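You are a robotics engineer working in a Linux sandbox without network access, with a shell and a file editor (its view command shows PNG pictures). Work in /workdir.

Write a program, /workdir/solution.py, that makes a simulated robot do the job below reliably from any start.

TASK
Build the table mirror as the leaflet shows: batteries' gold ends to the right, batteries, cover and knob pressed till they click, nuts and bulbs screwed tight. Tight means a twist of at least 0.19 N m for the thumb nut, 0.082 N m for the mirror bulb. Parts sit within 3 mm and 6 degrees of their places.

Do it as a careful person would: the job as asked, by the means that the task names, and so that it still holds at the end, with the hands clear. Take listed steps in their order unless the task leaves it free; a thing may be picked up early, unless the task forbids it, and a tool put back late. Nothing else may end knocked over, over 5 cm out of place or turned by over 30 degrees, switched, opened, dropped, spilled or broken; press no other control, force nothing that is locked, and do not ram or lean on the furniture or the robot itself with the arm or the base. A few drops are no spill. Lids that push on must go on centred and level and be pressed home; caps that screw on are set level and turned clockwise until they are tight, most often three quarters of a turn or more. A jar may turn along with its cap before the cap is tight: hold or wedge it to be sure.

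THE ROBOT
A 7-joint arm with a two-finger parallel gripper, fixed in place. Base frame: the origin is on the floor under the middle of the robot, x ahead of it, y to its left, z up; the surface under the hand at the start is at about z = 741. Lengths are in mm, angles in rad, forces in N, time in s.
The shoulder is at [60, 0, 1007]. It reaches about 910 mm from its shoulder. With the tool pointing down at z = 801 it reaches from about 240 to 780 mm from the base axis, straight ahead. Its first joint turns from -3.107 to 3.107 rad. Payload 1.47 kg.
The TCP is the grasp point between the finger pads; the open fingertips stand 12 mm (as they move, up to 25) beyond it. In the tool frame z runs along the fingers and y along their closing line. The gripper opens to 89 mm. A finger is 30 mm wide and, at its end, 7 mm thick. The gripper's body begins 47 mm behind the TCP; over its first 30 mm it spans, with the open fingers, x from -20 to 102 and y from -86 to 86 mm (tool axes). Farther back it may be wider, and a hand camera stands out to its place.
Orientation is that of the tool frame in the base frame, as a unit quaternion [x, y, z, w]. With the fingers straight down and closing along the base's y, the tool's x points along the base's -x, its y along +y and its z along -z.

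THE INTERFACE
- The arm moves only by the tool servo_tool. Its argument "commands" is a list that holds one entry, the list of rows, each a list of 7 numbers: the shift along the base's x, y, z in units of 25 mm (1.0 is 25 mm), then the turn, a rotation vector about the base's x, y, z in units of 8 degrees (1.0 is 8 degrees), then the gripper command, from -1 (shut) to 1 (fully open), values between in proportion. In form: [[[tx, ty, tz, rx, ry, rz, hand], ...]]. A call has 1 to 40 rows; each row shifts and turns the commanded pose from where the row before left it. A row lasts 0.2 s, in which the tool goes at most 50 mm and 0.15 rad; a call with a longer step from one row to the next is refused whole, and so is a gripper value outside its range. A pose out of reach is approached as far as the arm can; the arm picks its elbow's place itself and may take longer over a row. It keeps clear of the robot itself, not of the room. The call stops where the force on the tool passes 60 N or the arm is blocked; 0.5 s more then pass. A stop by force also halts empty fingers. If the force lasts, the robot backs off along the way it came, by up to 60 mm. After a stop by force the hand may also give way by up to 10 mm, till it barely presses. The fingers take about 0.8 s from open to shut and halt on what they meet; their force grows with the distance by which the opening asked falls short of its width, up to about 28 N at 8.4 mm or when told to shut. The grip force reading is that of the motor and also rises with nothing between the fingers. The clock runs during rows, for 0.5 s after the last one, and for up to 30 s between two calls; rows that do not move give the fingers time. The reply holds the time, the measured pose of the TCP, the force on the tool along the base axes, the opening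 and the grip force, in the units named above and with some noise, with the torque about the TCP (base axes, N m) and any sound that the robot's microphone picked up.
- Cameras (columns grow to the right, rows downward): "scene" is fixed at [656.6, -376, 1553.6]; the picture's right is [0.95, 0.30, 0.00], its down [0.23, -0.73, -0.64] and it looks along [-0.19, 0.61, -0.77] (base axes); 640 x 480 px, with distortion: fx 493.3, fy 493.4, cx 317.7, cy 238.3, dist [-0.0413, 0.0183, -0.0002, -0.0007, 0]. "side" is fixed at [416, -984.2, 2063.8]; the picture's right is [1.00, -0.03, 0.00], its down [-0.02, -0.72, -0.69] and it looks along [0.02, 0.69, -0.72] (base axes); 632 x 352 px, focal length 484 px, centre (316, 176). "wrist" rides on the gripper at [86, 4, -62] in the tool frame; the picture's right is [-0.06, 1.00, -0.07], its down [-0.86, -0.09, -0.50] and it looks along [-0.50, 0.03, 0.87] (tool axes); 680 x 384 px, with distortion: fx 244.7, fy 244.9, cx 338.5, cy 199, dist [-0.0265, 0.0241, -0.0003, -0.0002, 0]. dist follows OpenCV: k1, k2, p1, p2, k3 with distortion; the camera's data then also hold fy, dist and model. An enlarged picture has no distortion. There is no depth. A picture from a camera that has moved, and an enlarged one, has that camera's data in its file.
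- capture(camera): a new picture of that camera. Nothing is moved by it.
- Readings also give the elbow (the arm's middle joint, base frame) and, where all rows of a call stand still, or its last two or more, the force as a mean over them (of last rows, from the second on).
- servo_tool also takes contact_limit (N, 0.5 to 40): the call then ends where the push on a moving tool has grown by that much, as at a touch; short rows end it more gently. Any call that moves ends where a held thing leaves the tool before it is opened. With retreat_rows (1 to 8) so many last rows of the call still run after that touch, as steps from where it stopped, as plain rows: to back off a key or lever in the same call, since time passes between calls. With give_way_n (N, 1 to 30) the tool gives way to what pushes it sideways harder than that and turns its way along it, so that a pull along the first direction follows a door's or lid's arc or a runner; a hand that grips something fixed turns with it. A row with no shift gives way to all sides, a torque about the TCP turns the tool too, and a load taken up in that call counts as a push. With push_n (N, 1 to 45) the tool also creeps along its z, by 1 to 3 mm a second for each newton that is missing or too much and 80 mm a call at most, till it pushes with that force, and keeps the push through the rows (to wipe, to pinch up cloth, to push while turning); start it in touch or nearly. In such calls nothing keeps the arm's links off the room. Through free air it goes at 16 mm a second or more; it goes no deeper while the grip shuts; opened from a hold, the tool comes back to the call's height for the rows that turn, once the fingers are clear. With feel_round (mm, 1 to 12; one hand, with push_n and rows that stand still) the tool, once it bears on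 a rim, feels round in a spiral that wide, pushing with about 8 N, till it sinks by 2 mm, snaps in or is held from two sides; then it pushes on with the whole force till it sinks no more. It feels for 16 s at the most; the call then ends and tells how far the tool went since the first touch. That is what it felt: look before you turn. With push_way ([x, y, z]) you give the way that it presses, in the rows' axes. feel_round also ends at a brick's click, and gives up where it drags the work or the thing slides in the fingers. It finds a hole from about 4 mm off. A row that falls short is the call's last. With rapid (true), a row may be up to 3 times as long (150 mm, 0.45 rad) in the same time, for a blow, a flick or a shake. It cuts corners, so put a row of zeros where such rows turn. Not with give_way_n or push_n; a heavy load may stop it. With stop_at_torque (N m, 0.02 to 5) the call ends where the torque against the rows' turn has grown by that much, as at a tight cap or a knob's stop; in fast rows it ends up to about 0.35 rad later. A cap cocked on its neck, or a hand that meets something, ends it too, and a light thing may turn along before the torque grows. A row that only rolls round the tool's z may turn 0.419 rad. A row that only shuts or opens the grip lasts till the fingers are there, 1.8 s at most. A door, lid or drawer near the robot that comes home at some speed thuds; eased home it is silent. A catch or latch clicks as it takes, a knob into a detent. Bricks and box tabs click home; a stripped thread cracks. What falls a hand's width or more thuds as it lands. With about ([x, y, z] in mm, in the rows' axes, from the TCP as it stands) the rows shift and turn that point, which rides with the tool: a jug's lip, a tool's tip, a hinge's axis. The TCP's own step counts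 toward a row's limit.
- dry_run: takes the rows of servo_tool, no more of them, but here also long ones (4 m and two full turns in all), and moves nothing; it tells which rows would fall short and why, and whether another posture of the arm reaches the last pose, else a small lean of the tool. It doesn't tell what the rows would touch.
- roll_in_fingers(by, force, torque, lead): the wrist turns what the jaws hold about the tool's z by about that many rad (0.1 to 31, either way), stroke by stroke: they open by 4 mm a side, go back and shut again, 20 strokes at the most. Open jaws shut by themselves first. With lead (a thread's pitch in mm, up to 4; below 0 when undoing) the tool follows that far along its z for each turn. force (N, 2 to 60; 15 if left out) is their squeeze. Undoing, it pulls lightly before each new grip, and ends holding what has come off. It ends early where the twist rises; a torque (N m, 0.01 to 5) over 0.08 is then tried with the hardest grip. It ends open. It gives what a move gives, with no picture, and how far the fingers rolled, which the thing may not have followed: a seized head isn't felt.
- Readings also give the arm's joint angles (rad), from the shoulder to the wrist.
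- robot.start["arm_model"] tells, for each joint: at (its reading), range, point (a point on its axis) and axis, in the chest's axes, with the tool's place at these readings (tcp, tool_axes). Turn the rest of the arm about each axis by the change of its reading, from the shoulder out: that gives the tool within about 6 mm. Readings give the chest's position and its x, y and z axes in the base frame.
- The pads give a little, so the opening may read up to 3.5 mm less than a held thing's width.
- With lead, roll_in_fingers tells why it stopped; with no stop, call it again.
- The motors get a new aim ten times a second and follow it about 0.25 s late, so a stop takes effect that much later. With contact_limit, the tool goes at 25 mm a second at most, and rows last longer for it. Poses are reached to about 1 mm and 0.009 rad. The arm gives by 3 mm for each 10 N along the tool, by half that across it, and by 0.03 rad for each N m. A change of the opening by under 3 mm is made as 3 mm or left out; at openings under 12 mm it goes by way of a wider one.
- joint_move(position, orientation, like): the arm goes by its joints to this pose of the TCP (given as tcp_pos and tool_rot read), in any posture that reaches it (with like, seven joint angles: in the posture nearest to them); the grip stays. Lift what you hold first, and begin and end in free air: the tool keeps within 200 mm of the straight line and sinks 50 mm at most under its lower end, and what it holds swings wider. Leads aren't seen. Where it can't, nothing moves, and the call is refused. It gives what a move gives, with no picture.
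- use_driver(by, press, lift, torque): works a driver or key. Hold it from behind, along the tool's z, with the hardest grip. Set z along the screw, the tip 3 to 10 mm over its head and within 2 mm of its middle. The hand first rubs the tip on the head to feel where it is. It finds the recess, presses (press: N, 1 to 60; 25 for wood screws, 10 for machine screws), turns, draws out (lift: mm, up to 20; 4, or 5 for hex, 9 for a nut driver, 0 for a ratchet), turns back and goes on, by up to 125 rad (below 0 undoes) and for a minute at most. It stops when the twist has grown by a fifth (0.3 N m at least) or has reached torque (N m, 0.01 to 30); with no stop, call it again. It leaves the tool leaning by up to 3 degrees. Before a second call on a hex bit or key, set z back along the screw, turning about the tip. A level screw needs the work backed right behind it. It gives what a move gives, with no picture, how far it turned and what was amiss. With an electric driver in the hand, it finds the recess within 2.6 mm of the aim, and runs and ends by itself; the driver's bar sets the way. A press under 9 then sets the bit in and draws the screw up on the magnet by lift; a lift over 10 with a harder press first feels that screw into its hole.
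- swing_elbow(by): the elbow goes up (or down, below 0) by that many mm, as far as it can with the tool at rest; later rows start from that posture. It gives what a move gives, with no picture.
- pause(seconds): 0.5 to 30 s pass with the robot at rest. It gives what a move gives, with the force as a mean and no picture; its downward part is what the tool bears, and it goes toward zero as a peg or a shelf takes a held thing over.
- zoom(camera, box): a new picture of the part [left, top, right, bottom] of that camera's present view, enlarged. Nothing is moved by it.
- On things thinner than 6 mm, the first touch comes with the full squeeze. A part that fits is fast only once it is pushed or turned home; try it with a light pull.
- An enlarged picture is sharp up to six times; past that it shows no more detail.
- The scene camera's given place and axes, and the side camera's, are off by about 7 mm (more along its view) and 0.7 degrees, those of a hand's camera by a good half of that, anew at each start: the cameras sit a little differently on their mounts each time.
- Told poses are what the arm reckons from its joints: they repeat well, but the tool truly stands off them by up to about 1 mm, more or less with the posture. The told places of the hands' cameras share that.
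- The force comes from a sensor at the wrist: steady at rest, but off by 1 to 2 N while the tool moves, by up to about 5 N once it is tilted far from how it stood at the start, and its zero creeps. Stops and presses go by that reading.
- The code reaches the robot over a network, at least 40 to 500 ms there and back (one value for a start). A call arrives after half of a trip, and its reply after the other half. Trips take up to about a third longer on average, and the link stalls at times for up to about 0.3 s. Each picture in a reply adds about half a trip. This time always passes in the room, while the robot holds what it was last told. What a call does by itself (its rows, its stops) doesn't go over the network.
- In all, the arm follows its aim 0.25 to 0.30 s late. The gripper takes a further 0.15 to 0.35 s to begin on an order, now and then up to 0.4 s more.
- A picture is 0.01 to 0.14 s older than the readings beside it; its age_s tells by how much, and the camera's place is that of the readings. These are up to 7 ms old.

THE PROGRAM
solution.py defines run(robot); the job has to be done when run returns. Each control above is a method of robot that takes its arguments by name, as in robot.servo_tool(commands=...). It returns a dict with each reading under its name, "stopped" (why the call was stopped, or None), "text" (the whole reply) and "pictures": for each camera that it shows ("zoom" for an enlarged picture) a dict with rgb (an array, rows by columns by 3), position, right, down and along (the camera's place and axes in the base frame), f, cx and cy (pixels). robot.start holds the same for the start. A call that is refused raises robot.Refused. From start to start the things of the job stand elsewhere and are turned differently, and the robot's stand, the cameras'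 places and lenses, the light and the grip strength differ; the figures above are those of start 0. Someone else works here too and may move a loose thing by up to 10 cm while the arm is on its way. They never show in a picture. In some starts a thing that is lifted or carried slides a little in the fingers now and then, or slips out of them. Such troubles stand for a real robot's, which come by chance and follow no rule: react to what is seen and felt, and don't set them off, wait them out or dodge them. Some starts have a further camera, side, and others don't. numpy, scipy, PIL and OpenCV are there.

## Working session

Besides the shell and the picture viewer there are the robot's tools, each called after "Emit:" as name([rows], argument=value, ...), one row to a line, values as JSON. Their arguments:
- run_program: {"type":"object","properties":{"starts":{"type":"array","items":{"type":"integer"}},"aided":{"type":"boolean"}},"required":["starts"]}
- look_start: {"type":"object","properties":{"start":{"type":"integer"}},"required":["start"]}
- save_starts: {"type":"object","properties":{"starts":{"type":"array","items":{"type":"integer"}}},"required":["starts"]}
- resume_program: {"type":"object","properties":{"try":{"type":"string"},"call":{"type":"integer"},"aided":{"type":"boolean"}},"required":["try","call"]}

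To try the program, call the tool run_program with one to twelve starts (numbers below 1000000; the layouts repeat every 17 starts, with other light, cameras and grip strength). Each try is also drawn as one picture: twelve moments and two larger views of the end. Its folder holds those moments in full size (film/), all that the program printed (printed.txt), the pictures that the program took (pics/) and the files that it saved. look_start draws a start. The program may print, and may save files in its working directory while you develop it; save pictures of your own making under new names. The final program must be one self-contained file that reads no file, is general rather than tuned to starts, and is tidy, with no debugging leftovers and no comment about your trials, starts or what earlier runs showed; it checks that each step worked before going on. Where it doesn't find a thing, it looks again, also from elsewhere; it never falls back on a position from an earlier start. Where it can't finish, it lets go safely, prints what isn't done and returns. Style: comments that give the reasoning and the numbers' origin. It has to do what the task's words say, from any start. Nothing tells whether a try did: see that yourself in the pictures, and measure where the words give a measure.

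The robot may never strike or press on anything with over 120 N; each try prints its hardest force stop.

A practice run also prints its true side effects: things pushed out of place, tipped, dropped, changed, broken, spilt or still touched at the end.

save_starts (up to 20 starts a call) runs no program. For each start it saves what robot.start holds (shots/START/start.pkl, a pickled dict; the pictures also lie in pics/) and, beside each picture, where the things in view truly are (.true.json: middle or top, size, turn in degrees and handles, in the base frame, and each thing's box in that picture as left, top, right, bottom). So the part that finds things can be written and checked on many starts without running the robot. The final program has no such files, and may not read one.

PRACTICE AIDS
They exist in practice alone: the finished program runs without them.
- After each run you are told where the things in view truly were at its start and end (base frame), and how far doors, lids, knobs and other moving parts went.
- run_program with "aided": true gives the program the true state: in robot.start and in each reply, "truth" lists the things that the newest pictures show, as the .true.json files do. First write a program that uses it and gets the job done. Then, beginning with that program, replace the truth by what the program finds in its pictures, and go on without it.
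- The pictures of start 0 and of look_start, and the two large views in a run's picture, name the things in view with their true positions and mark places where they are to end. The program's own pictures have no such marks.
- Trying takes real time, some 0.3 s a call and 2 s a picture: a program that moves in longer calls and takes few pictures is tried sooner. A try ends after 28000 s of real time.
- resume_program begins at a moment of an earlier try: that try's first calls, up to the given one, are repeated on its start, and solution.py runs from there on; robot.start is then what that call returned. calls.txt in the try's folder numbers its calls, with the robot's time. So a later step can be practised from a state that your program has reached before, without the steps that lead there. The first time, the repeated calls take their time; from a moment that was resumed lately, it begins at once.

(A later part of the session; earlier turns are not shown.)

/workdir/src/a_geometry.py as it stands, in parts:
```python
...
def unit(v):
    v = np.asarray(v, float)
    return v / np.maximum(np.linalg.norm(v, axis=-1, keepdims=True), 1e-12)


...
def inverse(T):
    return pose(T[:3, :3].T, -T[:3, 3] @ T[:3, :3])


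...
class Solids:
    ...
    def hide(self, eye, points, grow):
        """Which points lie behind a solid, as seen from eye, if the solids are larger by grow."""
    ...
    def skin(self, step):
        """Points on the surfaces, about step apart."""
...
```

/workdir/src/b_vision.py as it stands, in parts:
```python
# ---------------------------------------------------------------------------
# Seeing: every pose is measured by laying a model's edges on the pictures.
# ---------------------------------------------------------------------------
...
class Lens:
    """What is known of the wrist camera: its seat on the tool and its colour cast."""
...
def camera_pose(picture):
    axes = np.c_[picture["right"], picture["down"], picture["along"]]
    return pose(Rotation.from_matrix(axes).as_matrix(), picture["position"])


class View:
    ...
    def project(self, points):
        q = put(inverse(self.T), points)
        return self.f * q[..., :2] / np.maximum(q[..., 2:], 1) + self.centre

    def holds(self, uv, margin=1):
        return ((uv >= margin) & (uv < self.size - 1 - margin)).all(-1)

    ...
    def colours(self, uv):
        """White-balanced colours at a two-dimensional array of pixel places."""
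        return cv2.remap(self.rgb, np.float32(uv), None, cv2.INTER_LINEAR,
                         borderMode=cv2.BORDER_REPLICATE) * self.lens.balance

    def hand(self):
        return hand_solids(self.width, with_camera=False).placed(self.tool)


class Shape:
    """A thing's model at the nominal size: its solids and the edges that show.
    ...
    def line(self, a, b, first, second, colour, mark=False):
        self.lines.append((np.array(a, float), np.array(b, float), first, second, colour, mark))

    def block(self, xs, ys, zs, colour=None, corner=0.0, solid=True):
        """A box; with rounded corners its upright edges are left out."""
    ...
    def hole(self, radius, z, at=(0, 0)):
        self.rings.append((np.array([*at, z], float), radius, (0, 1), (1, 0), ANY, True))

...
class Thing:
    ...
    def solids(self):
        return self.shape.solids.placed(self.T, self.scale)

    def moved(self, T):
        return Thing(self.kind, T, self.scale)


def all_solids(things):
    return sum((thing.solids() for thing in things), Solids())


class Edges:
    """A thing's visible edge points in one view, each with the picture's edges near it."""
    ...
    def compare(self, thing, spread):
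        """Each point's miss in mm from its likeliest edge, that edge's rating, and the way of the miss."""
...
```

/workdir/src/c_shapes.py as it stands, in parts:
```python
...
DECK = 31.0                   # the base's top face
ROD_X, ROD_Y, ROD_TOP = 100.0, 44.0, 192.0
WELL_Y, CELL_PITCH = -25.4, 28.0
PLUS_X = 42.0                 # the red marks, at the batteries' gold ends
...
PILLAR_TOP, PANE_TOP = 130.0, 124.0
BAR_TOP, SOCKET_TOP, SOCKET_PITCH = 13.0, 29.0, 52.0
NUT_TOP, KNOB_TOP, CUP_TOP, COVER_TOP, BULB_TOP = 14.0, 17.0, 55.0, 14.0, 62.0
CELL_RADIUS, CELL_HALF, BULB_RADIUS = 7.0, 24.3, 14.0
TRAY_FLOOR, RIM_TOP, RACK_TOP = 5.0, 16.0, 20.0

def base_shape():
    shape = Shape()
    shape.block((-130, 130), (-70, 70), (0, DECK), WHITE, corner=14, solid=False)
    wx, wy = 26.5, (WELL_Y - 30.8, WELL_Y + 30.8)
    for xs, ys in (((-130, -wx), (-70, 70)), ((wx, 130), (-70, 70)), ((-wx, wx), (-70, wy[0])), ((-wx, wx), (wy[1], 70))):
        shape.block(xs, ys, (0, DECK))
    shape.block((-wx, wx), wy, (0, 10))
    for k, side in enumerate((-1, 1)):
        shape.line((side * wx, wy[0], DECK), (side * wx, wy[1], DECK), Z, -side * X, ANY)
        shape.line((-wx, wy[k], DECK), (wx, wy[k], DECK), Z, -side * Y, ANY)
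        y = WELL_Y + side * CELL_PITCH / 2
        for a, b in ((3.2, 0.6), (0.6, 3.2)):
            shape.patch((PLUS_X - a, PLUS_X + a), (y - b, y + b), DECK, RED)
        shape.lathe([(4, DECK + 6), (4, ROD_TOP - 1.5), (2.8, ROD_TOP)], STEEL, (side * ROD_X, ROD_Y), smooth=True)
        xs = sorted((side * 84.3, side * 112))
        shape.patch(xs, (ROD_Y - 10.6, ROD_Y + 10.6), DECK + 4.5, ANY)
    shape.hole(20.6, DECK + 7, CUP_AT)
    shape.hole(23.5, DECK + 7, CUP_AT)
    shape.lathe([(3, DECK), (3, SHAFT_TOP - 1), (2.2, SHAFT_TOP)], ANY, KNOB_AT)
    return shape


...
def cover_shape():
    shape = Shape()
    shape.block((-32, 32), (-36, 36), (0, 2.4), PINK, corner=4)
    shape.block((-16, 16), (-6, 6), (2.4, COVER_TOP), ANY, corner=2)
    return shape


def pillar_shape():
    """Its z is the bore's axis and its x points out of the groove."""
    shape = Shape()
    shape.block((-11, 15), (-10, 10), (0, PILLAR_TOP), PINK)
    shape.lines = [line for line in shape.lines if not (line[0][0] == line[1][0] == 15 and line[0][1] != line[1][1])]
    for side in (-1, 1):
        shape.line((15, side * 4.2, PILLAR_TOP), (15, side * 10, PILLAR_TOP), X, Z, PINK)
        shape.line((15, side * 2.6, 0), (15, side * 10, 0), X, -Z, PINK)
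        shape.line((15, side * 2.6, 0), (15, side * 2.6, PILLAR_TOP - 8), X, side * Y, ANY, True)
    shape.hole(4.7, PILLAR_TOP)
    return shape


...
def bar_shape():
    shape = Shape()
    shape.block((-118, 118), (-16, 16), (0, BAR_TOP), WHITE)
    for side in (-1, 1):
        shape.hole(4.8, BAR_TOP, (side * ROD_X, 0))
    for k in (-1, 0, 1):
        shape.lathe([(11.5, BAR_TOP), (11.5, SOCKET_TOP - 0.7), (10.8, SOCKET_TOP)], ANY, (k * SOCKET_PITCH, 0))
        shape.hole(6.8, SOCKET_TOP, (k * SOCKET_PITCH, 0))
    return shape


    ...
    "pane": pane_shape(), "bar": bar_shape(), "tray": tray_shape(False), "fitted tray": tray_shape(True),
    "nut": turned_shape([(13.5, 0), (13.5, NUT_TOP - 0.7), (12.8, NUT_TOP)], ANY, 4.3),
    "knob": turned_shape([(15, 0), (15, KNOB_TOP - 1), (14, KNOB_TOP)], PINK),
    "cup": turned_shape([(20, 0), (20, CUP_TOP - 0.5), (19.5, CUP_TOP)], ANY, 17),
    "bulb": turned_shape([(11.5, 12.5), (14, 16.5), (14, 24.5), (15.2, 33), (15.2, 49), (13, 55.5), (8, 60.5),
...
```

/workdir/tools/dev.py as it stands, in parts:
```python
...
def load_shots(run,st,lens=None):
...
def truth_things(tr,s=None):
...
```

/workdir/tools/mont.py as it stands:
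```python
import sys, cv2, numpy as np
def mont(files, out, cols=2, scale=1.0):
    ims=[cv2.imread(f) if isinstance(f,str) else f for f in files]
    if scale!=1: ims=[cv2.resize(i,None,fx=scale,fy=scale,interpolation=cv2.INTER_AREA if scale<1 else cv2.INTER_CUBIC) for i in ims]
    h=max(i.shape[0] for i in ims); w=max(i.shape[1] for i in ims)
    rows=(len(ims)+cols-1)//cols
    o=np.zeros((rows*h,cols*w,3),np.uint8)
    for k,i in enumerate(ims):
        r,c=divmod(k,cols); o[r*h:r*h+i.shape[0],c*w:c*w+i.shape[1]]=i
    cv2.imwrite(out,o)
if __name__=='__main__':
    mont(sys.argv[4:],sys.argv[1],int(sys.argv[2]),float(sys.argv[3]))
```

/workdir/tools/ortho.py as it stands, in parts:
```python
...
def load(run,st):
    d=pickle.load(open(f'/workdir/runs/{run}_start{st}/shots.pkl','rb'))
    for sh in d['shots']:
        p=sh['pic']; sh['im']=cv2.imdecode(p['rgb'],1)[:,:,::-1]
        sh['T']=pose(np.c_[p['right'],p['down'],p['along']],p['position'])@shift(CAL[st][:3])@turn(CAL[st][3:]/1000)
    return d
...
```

View /workdir/tmp/a.png

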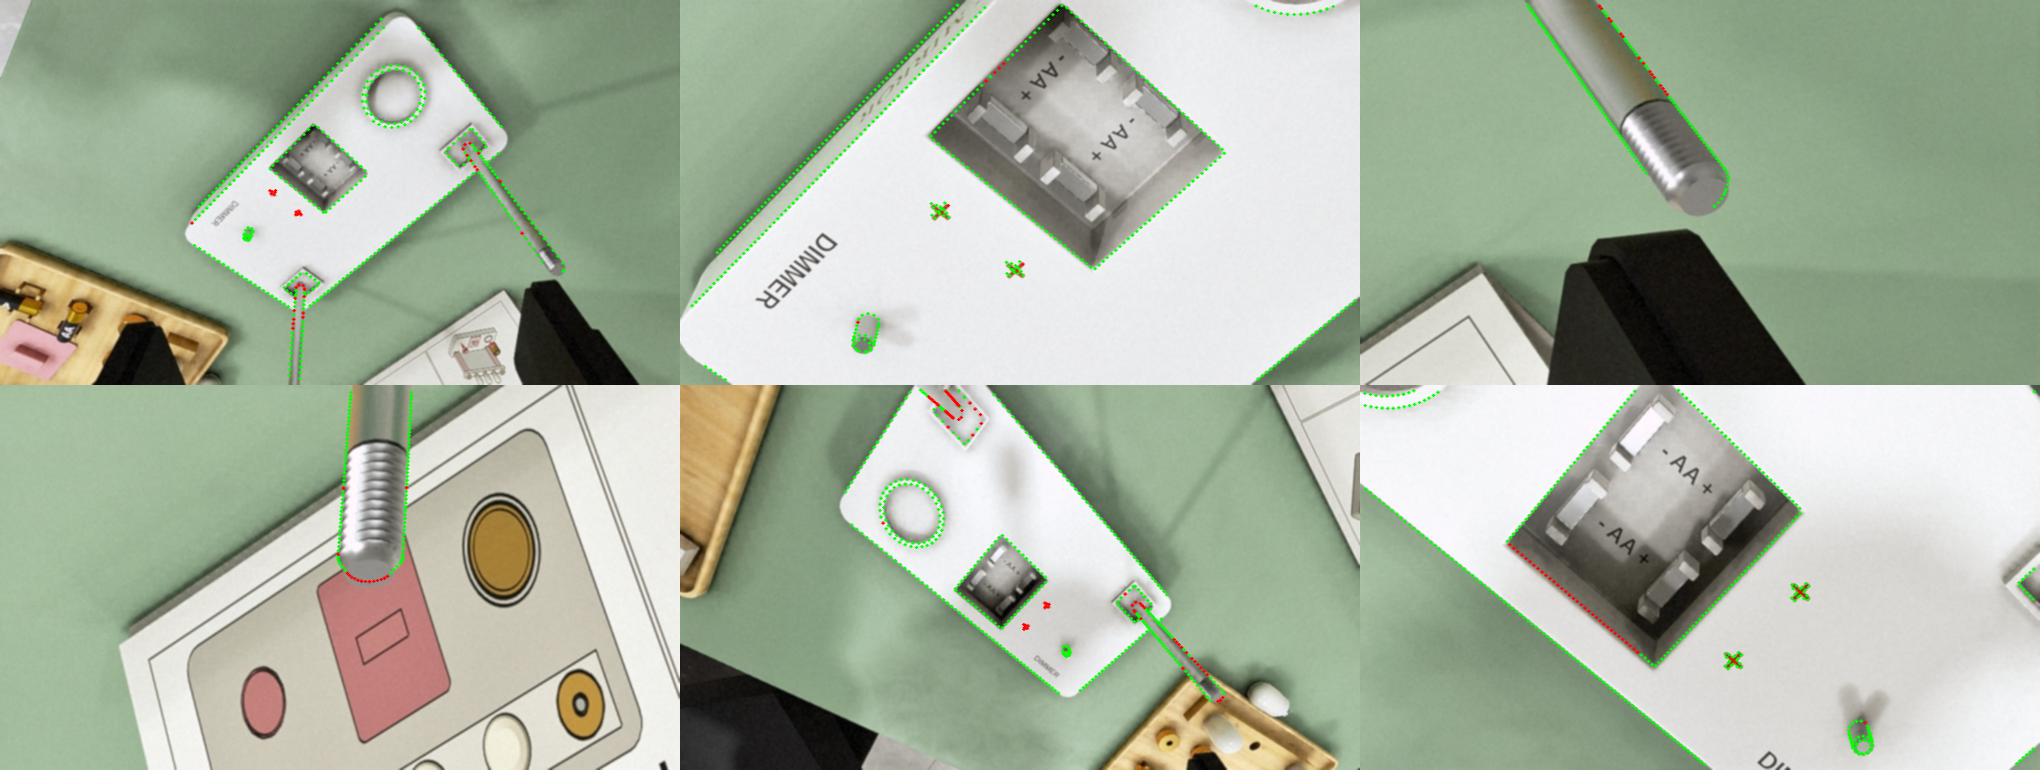

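```bash
cd /workdir; cat > tools/refine.py <<'EOF'
exec(open('/workdir/tools/dev.py').read())
import copy
C=pickle.load(open('tmp/cal1.pkl','rb'))
kinds=sys.argv[1:]
data={}; ims=[]
TAG={'base':('base','well','tip','sock','shaft','ring','low'),'pillar':('pillar','ptop','trayL'),'bar':('bar','barmid'),'pane':('pane','trayL'),'fitted tray':('trayR',),'tray':('trayL',)}
for st in (0,1,6):
    lens=Lens(C[st][0]); lens.seat=C[st][1]; lens.balance=C[st][2]
    d,_,V=load_shots('004',st,lens)
    if 'base' in kinds: V+=load_shots('005',st,lens)[2]
    th=truth_things(d['truth'],C[st][4]); th[0].T=C[st][3]; z0=th[0].T[2,3]; s=th[0].scale
    for t in th:
        if t.kind not in kinds: continue
        vs=[v for v in V if v.tag in TAG.get(t.kind,(t.kind,))]
        o=all_solids([x for x in th if x is not t and 'tray' not in x.kind]); T0=t.T.copy()
        if t.kind!='base':
            lying=abs(t.T[2,2])<0.5
            if t.kind in('nut','knob','cup','cover','pillar','pane'): t.T[2,3]=z0+5*s
            if 'tray' in t.kind: t.T[2,3]=z0
            sh=fit(t,vs,3,(0.3,2,2) if lying else (2,2,0.3 if t.kind in('bulb','bar') else 0.01),(0.1,0.03,0) if lying else (0,0,0.03),o)
            print(st,t.kind,round(sh,2),(t.T[:3,3]-T0[:3,3]),'z',round((t.T[2,3]-z0)/s,2))
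        data.setdefault(t.kind,[]).append((t,vs,o))
    del V
def solve(kind,attr,i):
    sets=[]
    for t,vs,o in data[kind]:
        t2=t.moved(t.T); sp=Shape(); sp.solids=t.shape.solids; setattr(sp,attr,[getattr(t.shape,attr)[i]]); t2.shape=sp
        if attr=='cones': sp.line((0,0,-1e3),(0,0,-1e3+1),-Z,-Z,ANY)
        for v in vs:
            e=Edges(t2,v,3,o)
            if e.count>0: sets.append((t2,e,e.model.copy()))
    if not sets: return None
    prim=getattr(SHAPES[kind],attr)[i]; c=prim[0]; x=np.zeros(4)
    for spread in (2,1.5,1.5,1,1,0.7,0.7,0.5,0.4,0.3,0.3,0.3):
        A=np.eye(4)*0.5; b=-x*0.5; n=0; m=0
        for t2,e,m0 in sets:
            rad=unit((m0-c)*[1,1,0])*(attr!='lines')
            e.model=m0+x[:3]+x[3]*rad
            miss,r,way=e.compare(t2,spread); own=way@t2.T[:3,:3]; J=np.c_[own,(own*rad).sum(1)]; w=r*(0.2/np.maximum(e.mm,0.2))
            A+=J.T@(J*w[:,None]); b+=J.T@(miss*w); n+=e.count; m+=(r>0.1).sum()
        x+=np.linalg.solve(A,b)
    return x,n,m/n
for kind in data:
    print('==',kind)
    for attr in('lines','rings','cones'):
        for i,p in enumerate(getattr(SHAPES[kind],attr)):
            if attr=='lines' and p[4]==RED: continue
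            r=solve(kind,attr,i)
            if r and r[1]>20:
                f=lambda a:' '.join('%g'%round(float(q),1) for q in np.ravel(a))
                print(attr[0],f(p[0]),'|',f(p[1]),f(p[2]) if attr=='cones' else '','->',f(r[0][:3 if attr=='lines' else 4]),'(%d %.1f)'%r[1:])
EOF
python3 tools/refine.py base;  python3 tools/refine.py nut knob cup cover battery bulb pillar pane bar "fitted tray"
```

```text
== base
l -116 -70 0 | 116 -70 0  -> -0.2 -0.1 4.1 (3108 1.0)
l -116 -70 31 | 116 -70 31  -> 0 -0 -0.5 (12355 1.0)
l -116 70 0 | 116 70 0  -> 0 0.1 2.5 (955 1.0)
l -116 70 31 | 116 70 31  -> -0 -0 -0.1 (5943 1.0)
l -130 -56 0 | -130 56 0  -> 1.4 -0 1 (80 0.7)
l 130 -56 0 | 130 56 0  -> -0.6 0 2.6 (185 1.0)
l -130 -56 31 | -130 56 31  -> -0.1 -0 -0 (3903 1.0)
l 130 -56 31 | 130 56 31  -> -0 0 -0.3 (4325 1.0)
l -26.5 -56.2 31 | -26.5 5.4 31  -> -0.1 -0 -0.3 (4986 1.0)
l -26.5 -56.2 31 | 26.5 -56.2 31  -> 0 -1.1 0.1 (4172 1.0)
l -112 33.4 35.5 | -112 54.6 35.5  -> 0.1 0 0 (433 1.0)
l -112 33.4 35.5 | -84.3 33.4 35.5  -> -0 -0.8 1.2 (829 1.0)
l -84.3 33.4 35.5 | -84.3 54.6 35.5  -> 0.6 0 0.4 (544 1.0)
l -112 54.6 35.5 | -84.3 54.6 35.5  -> 0 0.1 0.8 (724 1.0)
l 26.5 -56.2 31 | 26.5 5.4 31  -> 0.1 0 -0.1 (5643 1.0)
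l -26.5 5.4 31 | 26.5 5.4 31  -> 0 -0.3 -0.1 (3765 1.0)
l 84.3 33.4 35.5 | 84.3 54.6 35.5  -> 0.1 -0 -0.6 (1238 0.9)
l 84.3 33.4 35.5 | 112 33.4 35.5  -> -0 0.2 -2.2 (1514 0.9)
l 112 33.4 35.5 | 112 54.6 35.5  -> -0.1 0 -0.4 (790 0.9)
l 84.3 54.6 35.5 | 112 54.6 35.5  -> -0 0 0.3 (1313 0.9)
r -100 44 37 | 4  -> 0.2 0.1 -0.3 0.3 (368 0.3)
r -100 44 190.5 | 4  -> -0.1 0.1 0.3 -0.1 (563 0.9)
r -100 44 192 | 2.8  -> -0 -0 0.6 0.2 (236 0.9)
r 100 44 37 | 4  -> -0.3 -0.3 -0.9 0.4 (697 0.2)
r 100 44 190.5 | 4  -> 0.1 0.1 0.2 -0.1 (586 0.9)
r 100 44 192 | 2.8  -> 0.2 -0 0.6 0 (210 0.8)
r -85 -30 38 | 20.6  -> -0.1 0 0.4 -0.1 (6835 1.0)
r -85 -30 38 | 23.5  -> 0.1 -0.1 -0.2 -0.1 (7854 0.9)
r 85 -30 31 | 3  -> -0 0.1 0.3 0 (818 0.9)
r 85 -30 42 | 3  -> 0.4 -0.3 0.8 -0.5 (1421 0.9)
r 85 -30 43 | 2.2  -> 0.3 -0.2 0.1 0.3 (1253 0.9)
c -100 44 0 | 4 37 4 190.5 -> -0.1 0 -0 -0 (13414 0.8)
c -100 44 0 | 4 190.5 2.8 192 -> -0.3 0.1 0.1 0.2 (144 0.9)
c 100 44 0 | 4 37 4 190.5 -> 0.1 0 -0 -0.1 (16024 0.8)
c 100 44 0 | 4 190.5 2.8 192 -> 0.1 0 0.1 0.2 (118 0.8)
c 85 -30 0 | 3 31 3 42 -> -0.1 -0 0 -0.1 (1607 1.0)
c 85 -30 0 | 3 42 2.2 43 -> 0 -0 0.1 0.1 (34 1.0)
0 pillar 0.94 [ 0.77 -0.41 -0.14] z 5.0
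0 pillar 0.93 [ 0.65 -0.57 -0.14] z 5.0
0 pane 0.96 [ 0.43 -0.39 -0.14] z 5.0
0 bar 0.8 [ 1.01 -0.25  1.67] z 14.34
0 cup 1.0 [-0.23 -1.31 -0.14] z 5.0
0 battery 0.58 [-0.62 -1.   -0.59] z 15.12
0 battery 0.68 [-0.45 -1.3  -0.07] z 11.44
0 cover 0.92 [-0.33 -0.81 -0.14] z 5.0
0 nut 0.98 [-0.48 -0.97 -0.14] z 5.0
0 nut 0.98 [-0.5  -0.31 -0.14] z 5.0
0 bulb 0.6 [-0.31 -0.05 -0.58] z 7.71
0 bulb 0.52 [-2.42 -2.55 -0.51] z 13.09
0 bulb 0.51 [ 0.19 -0.25 -0.63] z 7.66
0 knob 0.84 [-0.03 -1.01 -0.14] z 5.0
1 pillar 0.77 [0.53 0.56 0.34] z 5.0
1 pillar 0.69 [-0.2   0.21  0.34] z 5.0
1 pane 0.88 [0.3  0.35 0.34] z 5.0
1 bar 0.75 [0.35 0.13 2.72] z 15.54
1 cup 1.0 [-0.53  0.32  0.34] z 5.0
1 battery 0.62 [ 0.47  0.78 -0.5 ] z 11.63
1 battery 0.52 [-0.39  0.75 -0.47] z 11.66
1 cover 0.89 [-0.51 -0.05  0.34] z 5.0
1 nut 0.98 [-0.32  0.01  0.34] z 5.0
1 nut 0.99 [0.06 0.47 0.34] z 5.0
1 bulb 0.5 [-0.65  0.64 -0.42] z 7.07
1 bulb 0.48 [0.72 0.05 0.  ] z 7.46
1 bulb 0.3 [ 1.98 -1.05 -0.01] z 18.57
1 knob 0.87 [-0.51 -0.14  0.34] z 5.0
1 fitted tray 0.92 [-0.01 -0.14 -0.05] z -0.0
6 pillar 0.79 [ 0.37  0.17 -0.6 ] z 5.0
6 pillar 0.8 [ 0.04  0.43 -0.6 ] z 5.01
6 pane 0.92 [ 0.07  0.55 -0.6 ] z 5.01
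6 bar 0.78 [1.06 0.05 2.95] z 15.97
6 cup 1.0 [ 1.04 -0.42 -0.61] z 5.0
6 battery 0.6 [ 0.08 -0.14 -0.65] z 11.59
6 battery 0.61 [-0.25 -0.44 -0.13] z 12.09
6 cover 0.92 [ 0.38 -0.04 -0.61] z 5.0
6 nut 0.97 [-0.08  0.57 -0.6 ] z 5.0
6 nut 0.96 [ 0.34 -0.32 -0.6 ] z 5.0
6 bulb 0.47 [ 1.17 -1.15 -0.04] z 5.54
6 bulb 0.62 [-0.03 -0.21 -0.43] z 18.45
6 bulb 0.53 [ 0.3  0.9 -1.1] z 12.12
6 knob 0.74 [ 0.57 -0.51 -0.61] z 5.0
6 fitted tray 0.94 [0.41 0.45 0.12] z -0.0
== pillar
l -11 -10 0 | 15 -10 0  -> -0 0 0.4 (430 0.4)
l -11 -10 130 | 15 -10 130  -> -0 0 0.1 (1664 0.9)
l -11 10 0 | 15 10 0  -> 0 -0.1 0.1 (365 0.0)
l -11 10 130 | 15 10 130  -> 0 -0.1 0.2 (1734 1.0)
l -11 -10 0 | -11 10 0  -> 0 0 0.2 (336 0.2)
l -11 -10 130 | -11 10 130  -> 0.1 -0 0.1 (1269 1.0)
l -11 -10 0 | -11 -10 130  -> 0.2 0.1 -0 (4437 0.8)
l -11 10 0 | -11 10 130  -> 0.1 -0.1 0 (4401 0.6)
l 15 -10 0 | 15 -10 130  -> -0.1 0.1 0 (3659 0.9)
l 15 10 0 | 15 10 130  -> -0 -0.1 0 (4449 0.8)
l 15 -4.2 130 | 15 -10 130  -> -0.1 -0 0.1 (326 1.0)
l 15 -2.6 0 | 15 -10 0  -> -0 -0 0.1 (120 0.5)
l 15 -2.6 0 | 15 -2.6 122  -> -0.1 0 -0 (1166 1.0)
l 15 4.2 130 | 15 10 130  -> -0 -0 0.1 (328 1.0)
l 15 2.6 0 | 15 10 0  -> -0 -0 0.2 (131 0.5)
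l 15 2.6 0 | 15 2.6 122  -> -0.1 0 -0 (1155 1.0)
r 0 0 130 | 4.7  -> 0 -0 0.2 -0.1 (2060 1.0)
== pane
l -91.5 -2 124 | 91.5 -2 124  -> 0 0.1 0.4 (1568 1.0)
l -91.5 2 124 | 91.5 2 124  -> -0 0.1 0.1 (1581 1.0)
l -91.5 -2 0 | -91.5 -2 124  -> -0.1 -0 -0 (93 0.9)
l -91.5 2 0 | -91.5 2 124  -> 0.1 -0.6 -0 (737 0.8)
l 91.5 2 0 | 91.5 2 124  -> -0 -0.4 -0 (676 0.8)
== bar
l -118 -16 0 | 118 -16 0  -> 0.1 1.6 1.6 (978 0.4)
l -118 -16 13 | 118 -16 13  -> 0 -0 0.4 (1977 0.9)
l -118 16 0 | 118 16 0  -> 0 -0.1 -0.4 (661 0.3)
l -118 16 13 | 118 16 13  -> 0 0 0.4 (1702 1.0)
l -118 -16 13 | -118 16 13  -> -0.3 0 0.3 (96 1.0)
l 118 -16 13 | 118 16 13  -> 0.5 -0 0.2 (84 1.0)
r -100 0 13 | 4.8  -> -0.1 -0.1 0.4 -0.3 (113 1.0)
r 100 0 13 | 4.8  -> 0.2 0 0.5 -0.3 (103 1.0)
r -52 0 13 | 11.5  -> 0.1 -0.1 0.1 -0.4 (302 0.9)
r -52 0 28.3 | 11.5  -> -0 0.1 -1.6 -0.2 (549 1.0)
r -52 0 29 | 10.8  -> -0 0.1 -2.2 0.5 (554 1.0)
r -52 0 29 | 6.8  -> -0.1 0.1 -1.6 -0.1 (365 0.9)
r 0 0 13 | 11.5  -> -0 -0.1 0.5 -0.2 (520 0.9)
r 0 0 28.3 | 11.5  -> -0 -0 -2.2 -0.1 (1114 1.0)
r 0 0 29 | 10.8  -> -0.1 -0.1 -2.9 0.6 (1151 1.0)
r 0 0 29 | 6.8  -> -0.1 -0 -1.9 -0.1 (721 1.0)
r 52 0 13 | 11.5  -> -0 0.1 0.2 -0.5 (290 0.9)
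r 52 0 28.3 | 11.5  -> 0 -0.3 -1.4 -0.2 (543 1.0)
r 52 0 29 | 10.8  -> 0 -0.3 -1.8 0.5 (552 1.0)
r 52 0 29 | 6.8  -> -0.1 -0 -1.3 -0.1 (359 0.9)
c -52 0 0 | 11.5 13 11.5 28.3 -> 0.1 -0 -0 -0.2 (238 1.0)
c 0 0 0 | 11.5 13 11.5 28.3 -> 0.1 -0.2 0 -0.2 (500 1.0)
c 52 0 0 | 11.5 13 11.5 28.3 -> -0 -0.1 -0 -0.2 (266 1.0)
== cup
r 0 0 0 | 20  -> -0.1 0 1.1 -0.1 (595 1.0)
r 0 0 54.5 | 20  -> -0 -0 0.5 -0.5 (1097 1.0)
r 0 0 55 | 19.5  -> -0 0 -0 -0 (1113 1.0)
r 0 0 55 | 17  -> -0 0 -0 -0.2 (1003 1.0)
c 0 0 0 | 20 0 20 54.5 -> -0.1 0 -0 -0.1 (1019 1.0)
== battery
r 0 0 -24.3 | 7  -> 0.9 0.2 0.5 -0.2 (562 0.3)
r 0 0 9.3 | 7  -> 0.2 -0 -0.1 0.2 (477 0.5)
r 0 0 24.3 | 7  -> 0 -0 0.1 -0.3 (624 1.0)
c 0 0 0 | 7 -24.3 7 9.3 -> 2.8 -0.1 0 -1.7 (1717 0.2)
c 0 0 0 | 7 9.3 7 24.3 -> -0 -0 0 -0 (799 1.0)
== cover
l -28 -36 0 | 28 -36 0  -> -0 0.3 1.7 (209 0.9)
l -28 -36 2.4 | 28 -36 2.4  -> 0 0.1 0.2 (403 1.0)
l -28 36 0 | 28 36 0  -> 0 -0.5 0.1 (36 1.0)
l -28 36 2.4 | 28 36 2.4  -> -0 -0.1 0.2 (464 1.0)
l -32 -32 0 | -32 32 0  -> 0.6 0 1.3 (141 1.0)
l 32 -32 0 | 32 32 0  -> -0.2 -0 1.7 (176 1.0)
l -32 -32 2.4 | -32 32 2.4  -> 0.2 -0 0.4 (533 1.0)
l 32 -32 2.4 | 32 32 2.4  -> -0.1 -0 0.2 (467 1.0)
l -14 -6 2.4 | 14 -6 2.4  -> 0 0.1 1.4 (122 1.0)
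l -14 -6 14 | 14 -6 14  -> -0 0.7 -0.6 (232 0.9)
l -14 6 2.4 | 14 6 2.4  -> -0 -0.2 0.6 (75 1.0)
l -14 6 14 | 14 6 14  -> -0 -0.3 -0.9 (195 0.8)
l 16 -4 2.4 | 16 4 2.4  -> -0.1 -0 -0 (24 0.9)
l -16 -4 14 | -16 4 14  -> 0.9 -0 -0.3 (60 0.9)
l 16 -4 14 | 16 4 14  -> -0.2 -0 -0.1 (55 0.7)
== nut
r 0 0 0 | 13.5  -> -0 -0 4.4 -0.1 (1541 1.0)
r 0 0 13.3 | 13.5  -> -0 -0 1.1 -0.5 (3532 1.0)
r 0 0 14 | 12.8  -> -0 -0 0.4 0.2 (3575 1.0)
r 0 0 14 | 4.3  -> -0 -0 0.2 0 (1260 1.0)
c 0 0 0 | 13.5 0 13.5 13.3 -> -0.1 -0.5 0 -0.4 (1224 1.0)
== bulb
r 0 0 12.5 | 11.5  -> 0.9 0.1 -0.2 -0.7 (508 0.4)
r 0 0 16.5 | 14  -> 0.1 -0.6 0.8 -0.4 (807 0.4)
r 0 0 24.5 | 14  -> 0.1 -0.3 -0.2 0.2 (222 0.4)
r 0 0 33 | 15.2  -> 0.1 -0.7 -0.1 -0.6 (229 0.4)
r 0 0 49 | 15.2  -> -0.1 -0.5 -1 -1.2 (547 0.6)
r 0 0 55.5 | 13  -> 0.1 -0.7 0.8 -1.6 (572 0.7)
r 0 0 60.5 | 8  -> -0 0.2 -0.4 -0.1 (152 0.4)
r 0 0 0 | 5  -> 0.5 -0.3 1.4 -0.1 (217 0.7)
r 0 0 2 | 6.3  -> 0 -0.3 0.9 -0.8 (179 0.7)
r 0 0 12.5 | 6.3  -> 0.5 -0.8 -0.1 -0.2 (86 1.0)
c 0 0 0 | 11.5 12.5 14 16.5 -> 0.5 -0.2 0.1 -0.2 (187 0.3)
c 0 0 0 | 14 16.5 14 24.5 -> -0.2 -0.1 0 -0 (558 0.4)
c 0 0 0 | 14 24.5 15.2 33 -> 1.3 -0.3 0.1 -0.6 (583 0.4)
c 0 0 0 | 15.2 33 15.2 49 -> 0.4 0.1 0 -0.3 (1188 0.5)
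c 0 0 0 | 15.2 49 13 55.5 -> 1.1 -0.2 -0.1 -0.5 (479 0.4)
c 0 0 0 | 13 55.5 8 60.5 -> 0.4 0.2 0 0 (206 0.4)
c 0 0 0 | 8 60.5 0 63 -> 0.3 0.7 -0.4 -0.1 (166 0.7)
c 0 0 0 | 5 0 6.3 2 -> 0.6 -0.1 0.3 -0.5 (79 0.7)
c 0 0 0 | 6.3 2 6.3 12.5 -> -0.2 -1 -0 -0.1 (240 0.5)
== knob
r 0 0 0 | 15  -> 0.2 -0.4 -0.2 -0.8 (734 0.3)
r 0 0 16 | 15  -> 0 -0 -0.1 0 (1610 1.0)
r 0 0 17 | 14  -> 0 0 0.3 -0.2 (1606 1.0)
c 0 0 0 | 15 0 15 16 -> 0.1 0 -0 -0.1 (529 0.7)
== fitted tray
l -121 -115 16 | 121 -115 16  -> -0 -0 -0.8 (346 1.0)
l -121 115 16 | 121 115 16  -> 0 -0.1 -0.3 (410 1.0)
l -135 -101 16 | -135 101 16  -> 0 -0 -0.7 (282 1.0)
l 135 -101 16 | 135 101 16  -> -0.1 0 -0.4 (284 1.0)
l -100 58 5 | 100 58 5  -> -0 0.4 0.1 (321 0.9)
l -100 58 20 | 100 58 20  -> -0 -0.1 0.3 (318 1.0)
l -100 92 20 | 100 92 20  -> -0 -0.1 0.2 (322 1.0)
l -100 58 20 | -100 92 20  -> -0 -0 0.3 (46 1.0)
l 100 58 20 | 100 92 20  -> -0.1 0 -0.1 (67 0.9)
l -100 58 5 | -100 58 20  -> 0.2 0.1 0 (22 1.0)
l 100 58 5 | 100 58 20  -> -0.2 0.1 0 (26 0.8)
```

```bash
cd /workdir; python3 - <<'EOF'
import re
p='src/c_shapes.py'; s=open(p).read()
for a,b in [('100.0, 44.0, 192.0','100.0, 44.0, 192.5'),('-25.4, 28.0','-26.0, 28.0'),('= 13.0, 29.0, 52.0','= 16.0, 29.5, 52.0'),('= 14.0, 17.0, 55.0','= 14.2, 17.0, 55.0'),('5.0, 16.0, 20.0','5.0, 15.5, 20.0'),
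('(-70, 70), (0, DECK), WHITE','(-70, 70), (3.3, DECK - 0.2), WHITE'),('30.8','31.2'),('(4, ROD_TOP - 1.5), (2.8, ROD_TOP)','(4, ROD_TOP - 1.7), (2.9, ROD_TOP)'),('DECK + 4.5','DECK + 4.7'),('hole(20.6','hole(20.5'),('hole(23.5','hole(23.4'),
('(0, 2.4), PINK, corner=4)','(1.3, 2.6), PINK, corner=4, solid=False)\n    shape.block((-32, 32), (-36, 36), (0, 2.6))'),('shape.block((-16, 16), (-6, 6), (2.4, COVER_TOP), ANY, corner=2)','shape.block((-16, 16), (-6, 6), (2.6, COVER_TOP))'),
('hole(4.7','hole(4.6'),('hole(4.8','hole(4.5'),('[(11.5, BAR_TOP), (11.5, SOCKET_TOP - 0.7), (10.8, SOCKET_TOP)]','[(11.3, BAR_TOP), (11.3, SOCKET_TOP - 0.6), (10.7, SOCKET_TOP)]'),('hole(6.8','hole(6.7'),
('[(13.5, 0), (13.5, NUT_TOP - 0.7), (12.8, NUT_TOP)]','[(13.4, 4.3), (13.4, NUT_TOP - 0.5), (12.9, NUT_TOP)]'),('[(20, 0), (20, CUP_TOP - 0.5), (19.5, CUP_TOP)], ANY, 17','[(19.9, 1), (19.9, CUP_TOP - 0.5), (19.4, CUP_TOP)], ANY, 16.8')]:
    assert a in s,a; s=s.replace(a,b)
open(p,'w').write(s)
EOF
cat > tmp/t2.py <<'EOF'
exec(open('/workdir/tools/dev.py').read())
import json
def ab(c):
    l=np.log(c+6.); return np.stack([l[...,0]-l[...,1],l[...,1]-l[...,2],c.max(-1)],-1)
for st in range(20):
    S=pickle.load(open(f'shots/{st}/start.pkl','rb')); p=S['pictures']['wrist']; x=ab(cv2.blur(p['rgb'],(5,5)).astype(float)).reshape(-1,3)
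    g=x[(x[:,0]<-0.1)&(x[:,1]>0.15)&(x[:,2]>50)]
    b=json.load(open(f'shots/{st}/pics/000_scene.true.json'))['things'][0]; T=truth_things([b])[0]
    q=put(inverse(camera_pose(p)),put(T.T,np.array([[x,y,31] for x in (-50,60,110) for y in (-50,0,20)])*T.scale)); uv=(p['f']*q[:,:2]/q[:,2:]+[p['cx'],p['cy']]).astype(int)
    uv=uv[(uv>=0).all(1)&(uv<[680,240]).all(1)]
    print(st,'green',np.median(g,0),'white',np.median(ab(p['rgb'][uv[:,1],uv[:,0]].astype(float)),0) if len(uv) else '')
C=pickle.load(open('tmp/cal1.pkl','rb')); D={}
for st in (0,1,6):
    lens=Lens(C[st][0]); lens.seat=C[st][1]; lens.balance=C[st][2]
    d,_,V=load_shots('004',st,lens); th=truth_things(d['truth'],C[st][4]); A=all_solids(th)
    for t in th:
        P=t.solids().skin(2.5)
        if t.kind=='battery': P=P[put(inverse(t.T),P)[:,2]<6]
        if t.kind=='pane': P=put(t.T,np.c_[np.linspace(-85,85,80),np.zeros(80),np.full(80,124)]*t.scale)
        P=P[::len(P)//1500+1]
        for v in V:
            if v.tag not in('trayR','trayL','base'): continue
            P2=P[v.holds(v.project(P))]
            if not len(P2): continue
            u=unit(v.eye-P2); ok=~A.hide(v.eye,P2+3*u,0.7)&~v.hand().hide(v.eye,P2,3)
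            if t.kind!='pane':
                for dd in (X,-X,Y,-Y): ok&=t.solids().hide(v.eye,P2-20*u+1.5*dd,0)
            if ok.any(): D.setdefault(t.kind,[]).append(ab(v.colours(v.project(P2[ok])[None])[0]))
for k,x in D.items():
    x=np.concatenate(x); pc=lambda a:np.percentile(a,[2,15,50,85,98])
    print(k.ljust(8)[:8],'a',pc(x[:,0]),'b',pc(x[:,1]),'b-.42a',pc(x[:,1]-.42*x[:,0]),'v',pc(x[:,2]).astype(int))
EOF
python3 tmp/t2.py
```

```text
0 green [ -0.17   0.22 131.  ] white [  0.  -0. 198.]
1 green [ -0.12   0.2  113.  ] white [  0.04  -0.02 207.  ]
2 green [ -0.11   0.28 129.  ] white 
3 green [ -0.13   0.24 120.  ] white [  0.03  -0.02 200.  ]
4 green [ -0.1    0.34 109.  ] white [  0.08   0.08 188.  ]
5 green [ -0.14   0.25 140.  ] white [  0.01   0.06 175.5 ]
6 green [ -1.99   0.15 108.  ] white [  0.11   0.01 228.5 ]
7 green [ -0.13   0.25 149.  ] white [  0.04   0.03 239.  ]
8 green [ -0.2    0.26 120.  ] white [ -0.02   0.01 210.  ]
9 green [ -0.12   0.26 139.  ] white [  0.06  -0.02 237.  ]
10 green [ -0.13   0.34 122.  ] white [  0.01   0.09 225.  ]
11 green [ -0.12   0.23 139.  ] white [  0.02   0.02 255.  ]
12 green [ -0.11   0.16 126.  ] white [  0.05  -0.05 223.  ]
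13 green [ -0.13   0.19 125.  ] white [  0.04  -0.03 225.  ]
14 green [ -0.19   0.24 137.  ] white [ -0.01   0.04 225.  ]
15 green [ -0.14   0.19 111.  ] white [  0.04  -0.01 203.  ]
16 green [ -0.19   0.29 128.  ] white [ -0.03   0.06 222.  ]
17 green [ -0.19   0.25 146.  ] white [ -0.03   0.05 224.  ]
18 green [ -0.19   0.2  111.  ] white [  0.     0.01 171.5 ]
19 green [ -0.13   0.15 113.  ] white [  0.05  -0.06 205.  ]
base     a [-0.03 -0.01  0.    0.02  0.08] b [-0.02 -0.    0.01  0.06  0.23] b-.42a [-0.02 -0.    0.01  0.04  0.24] v [ 31 111 203 228 248]
pillar   a [0.35 0.44 0.52 0.64 0.96] b [-0.03  0.04  0.17  0.36  0.59] b-.42a [-0.29 -0.18 -0.05  0.12  0.34] v [ 30  75 110 155 182]
pane     a [-0.08 -0.07 -0.05 -0.03  0.01] b [-0.03 -0.01  0.    0.02  0.05] b-.42a [-0.02  0.01  0.03  0.04  0.06] v [134 167 182 204 258]
bar      a [-0.    0.02  0.2   0.35  0.52] b [-0.    0.02  0.26  0.87  1.4 ] b-.42a [-0.01  0.01  0.17  0.73  1.27] v [  6  65 114 190 220]
cup      a [0.02 0.23 0.61 1.17 1.42] b [-0.03  0.27  1.03  1.65  2.22] b-.42a [-0.35 -0.04  0.75  1.37  1.95] v [  2  29 105 148 210]
battery  a [-0.05  0.    0.08  0.33  0.52] b [-0.05 -0.02  0.05  0.38  0.66] b-.42a [-0.1  -0.04  0.02  0.24  0.52] v [  7  12  30 129 213]
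cover    a [0.22 0.28 0.34 0.44 0.75] b [-0.06 -0.05 -0.05 -0.02  0.09] b-.42a [-0.29 -0.22 -0.18 -0.16 -0.09] v [ 78 143 187 210 224]
nut      a [-0.08  0.14  0.28  0.41  0.73] b [0.3  0.63 0.87 1.04 1.45] b-.42a [0.29 0.55 0.75 0.89 1.21] v [ 36 106 151 219 253]
bulb     a [-0.06 -0.    0.03  0.14  0.29] b [-0.    0.02  0.09  0.26  0.47] b-.42a [-0.    0.03  0.08  0.22  0.36] v [ 71 138 197 228 245]
knob     a [0.17 0.21 0.27 0.52 0.77] b [-0.07 -0.05 -0.02  0.17  0.52] b-.42a [-0.21 -0.17 -0.11 -0.05  0.26] v [ 60 121 207 223 243]
fitted t a [0.01 0.16 0.25 0.38 0.5 ] b [0.27 0.34 0.42 0.58 0.85] b-.42a [0.21 0.26 0.32 0.43 0.66] v [ 42 100 168 212 230]
```

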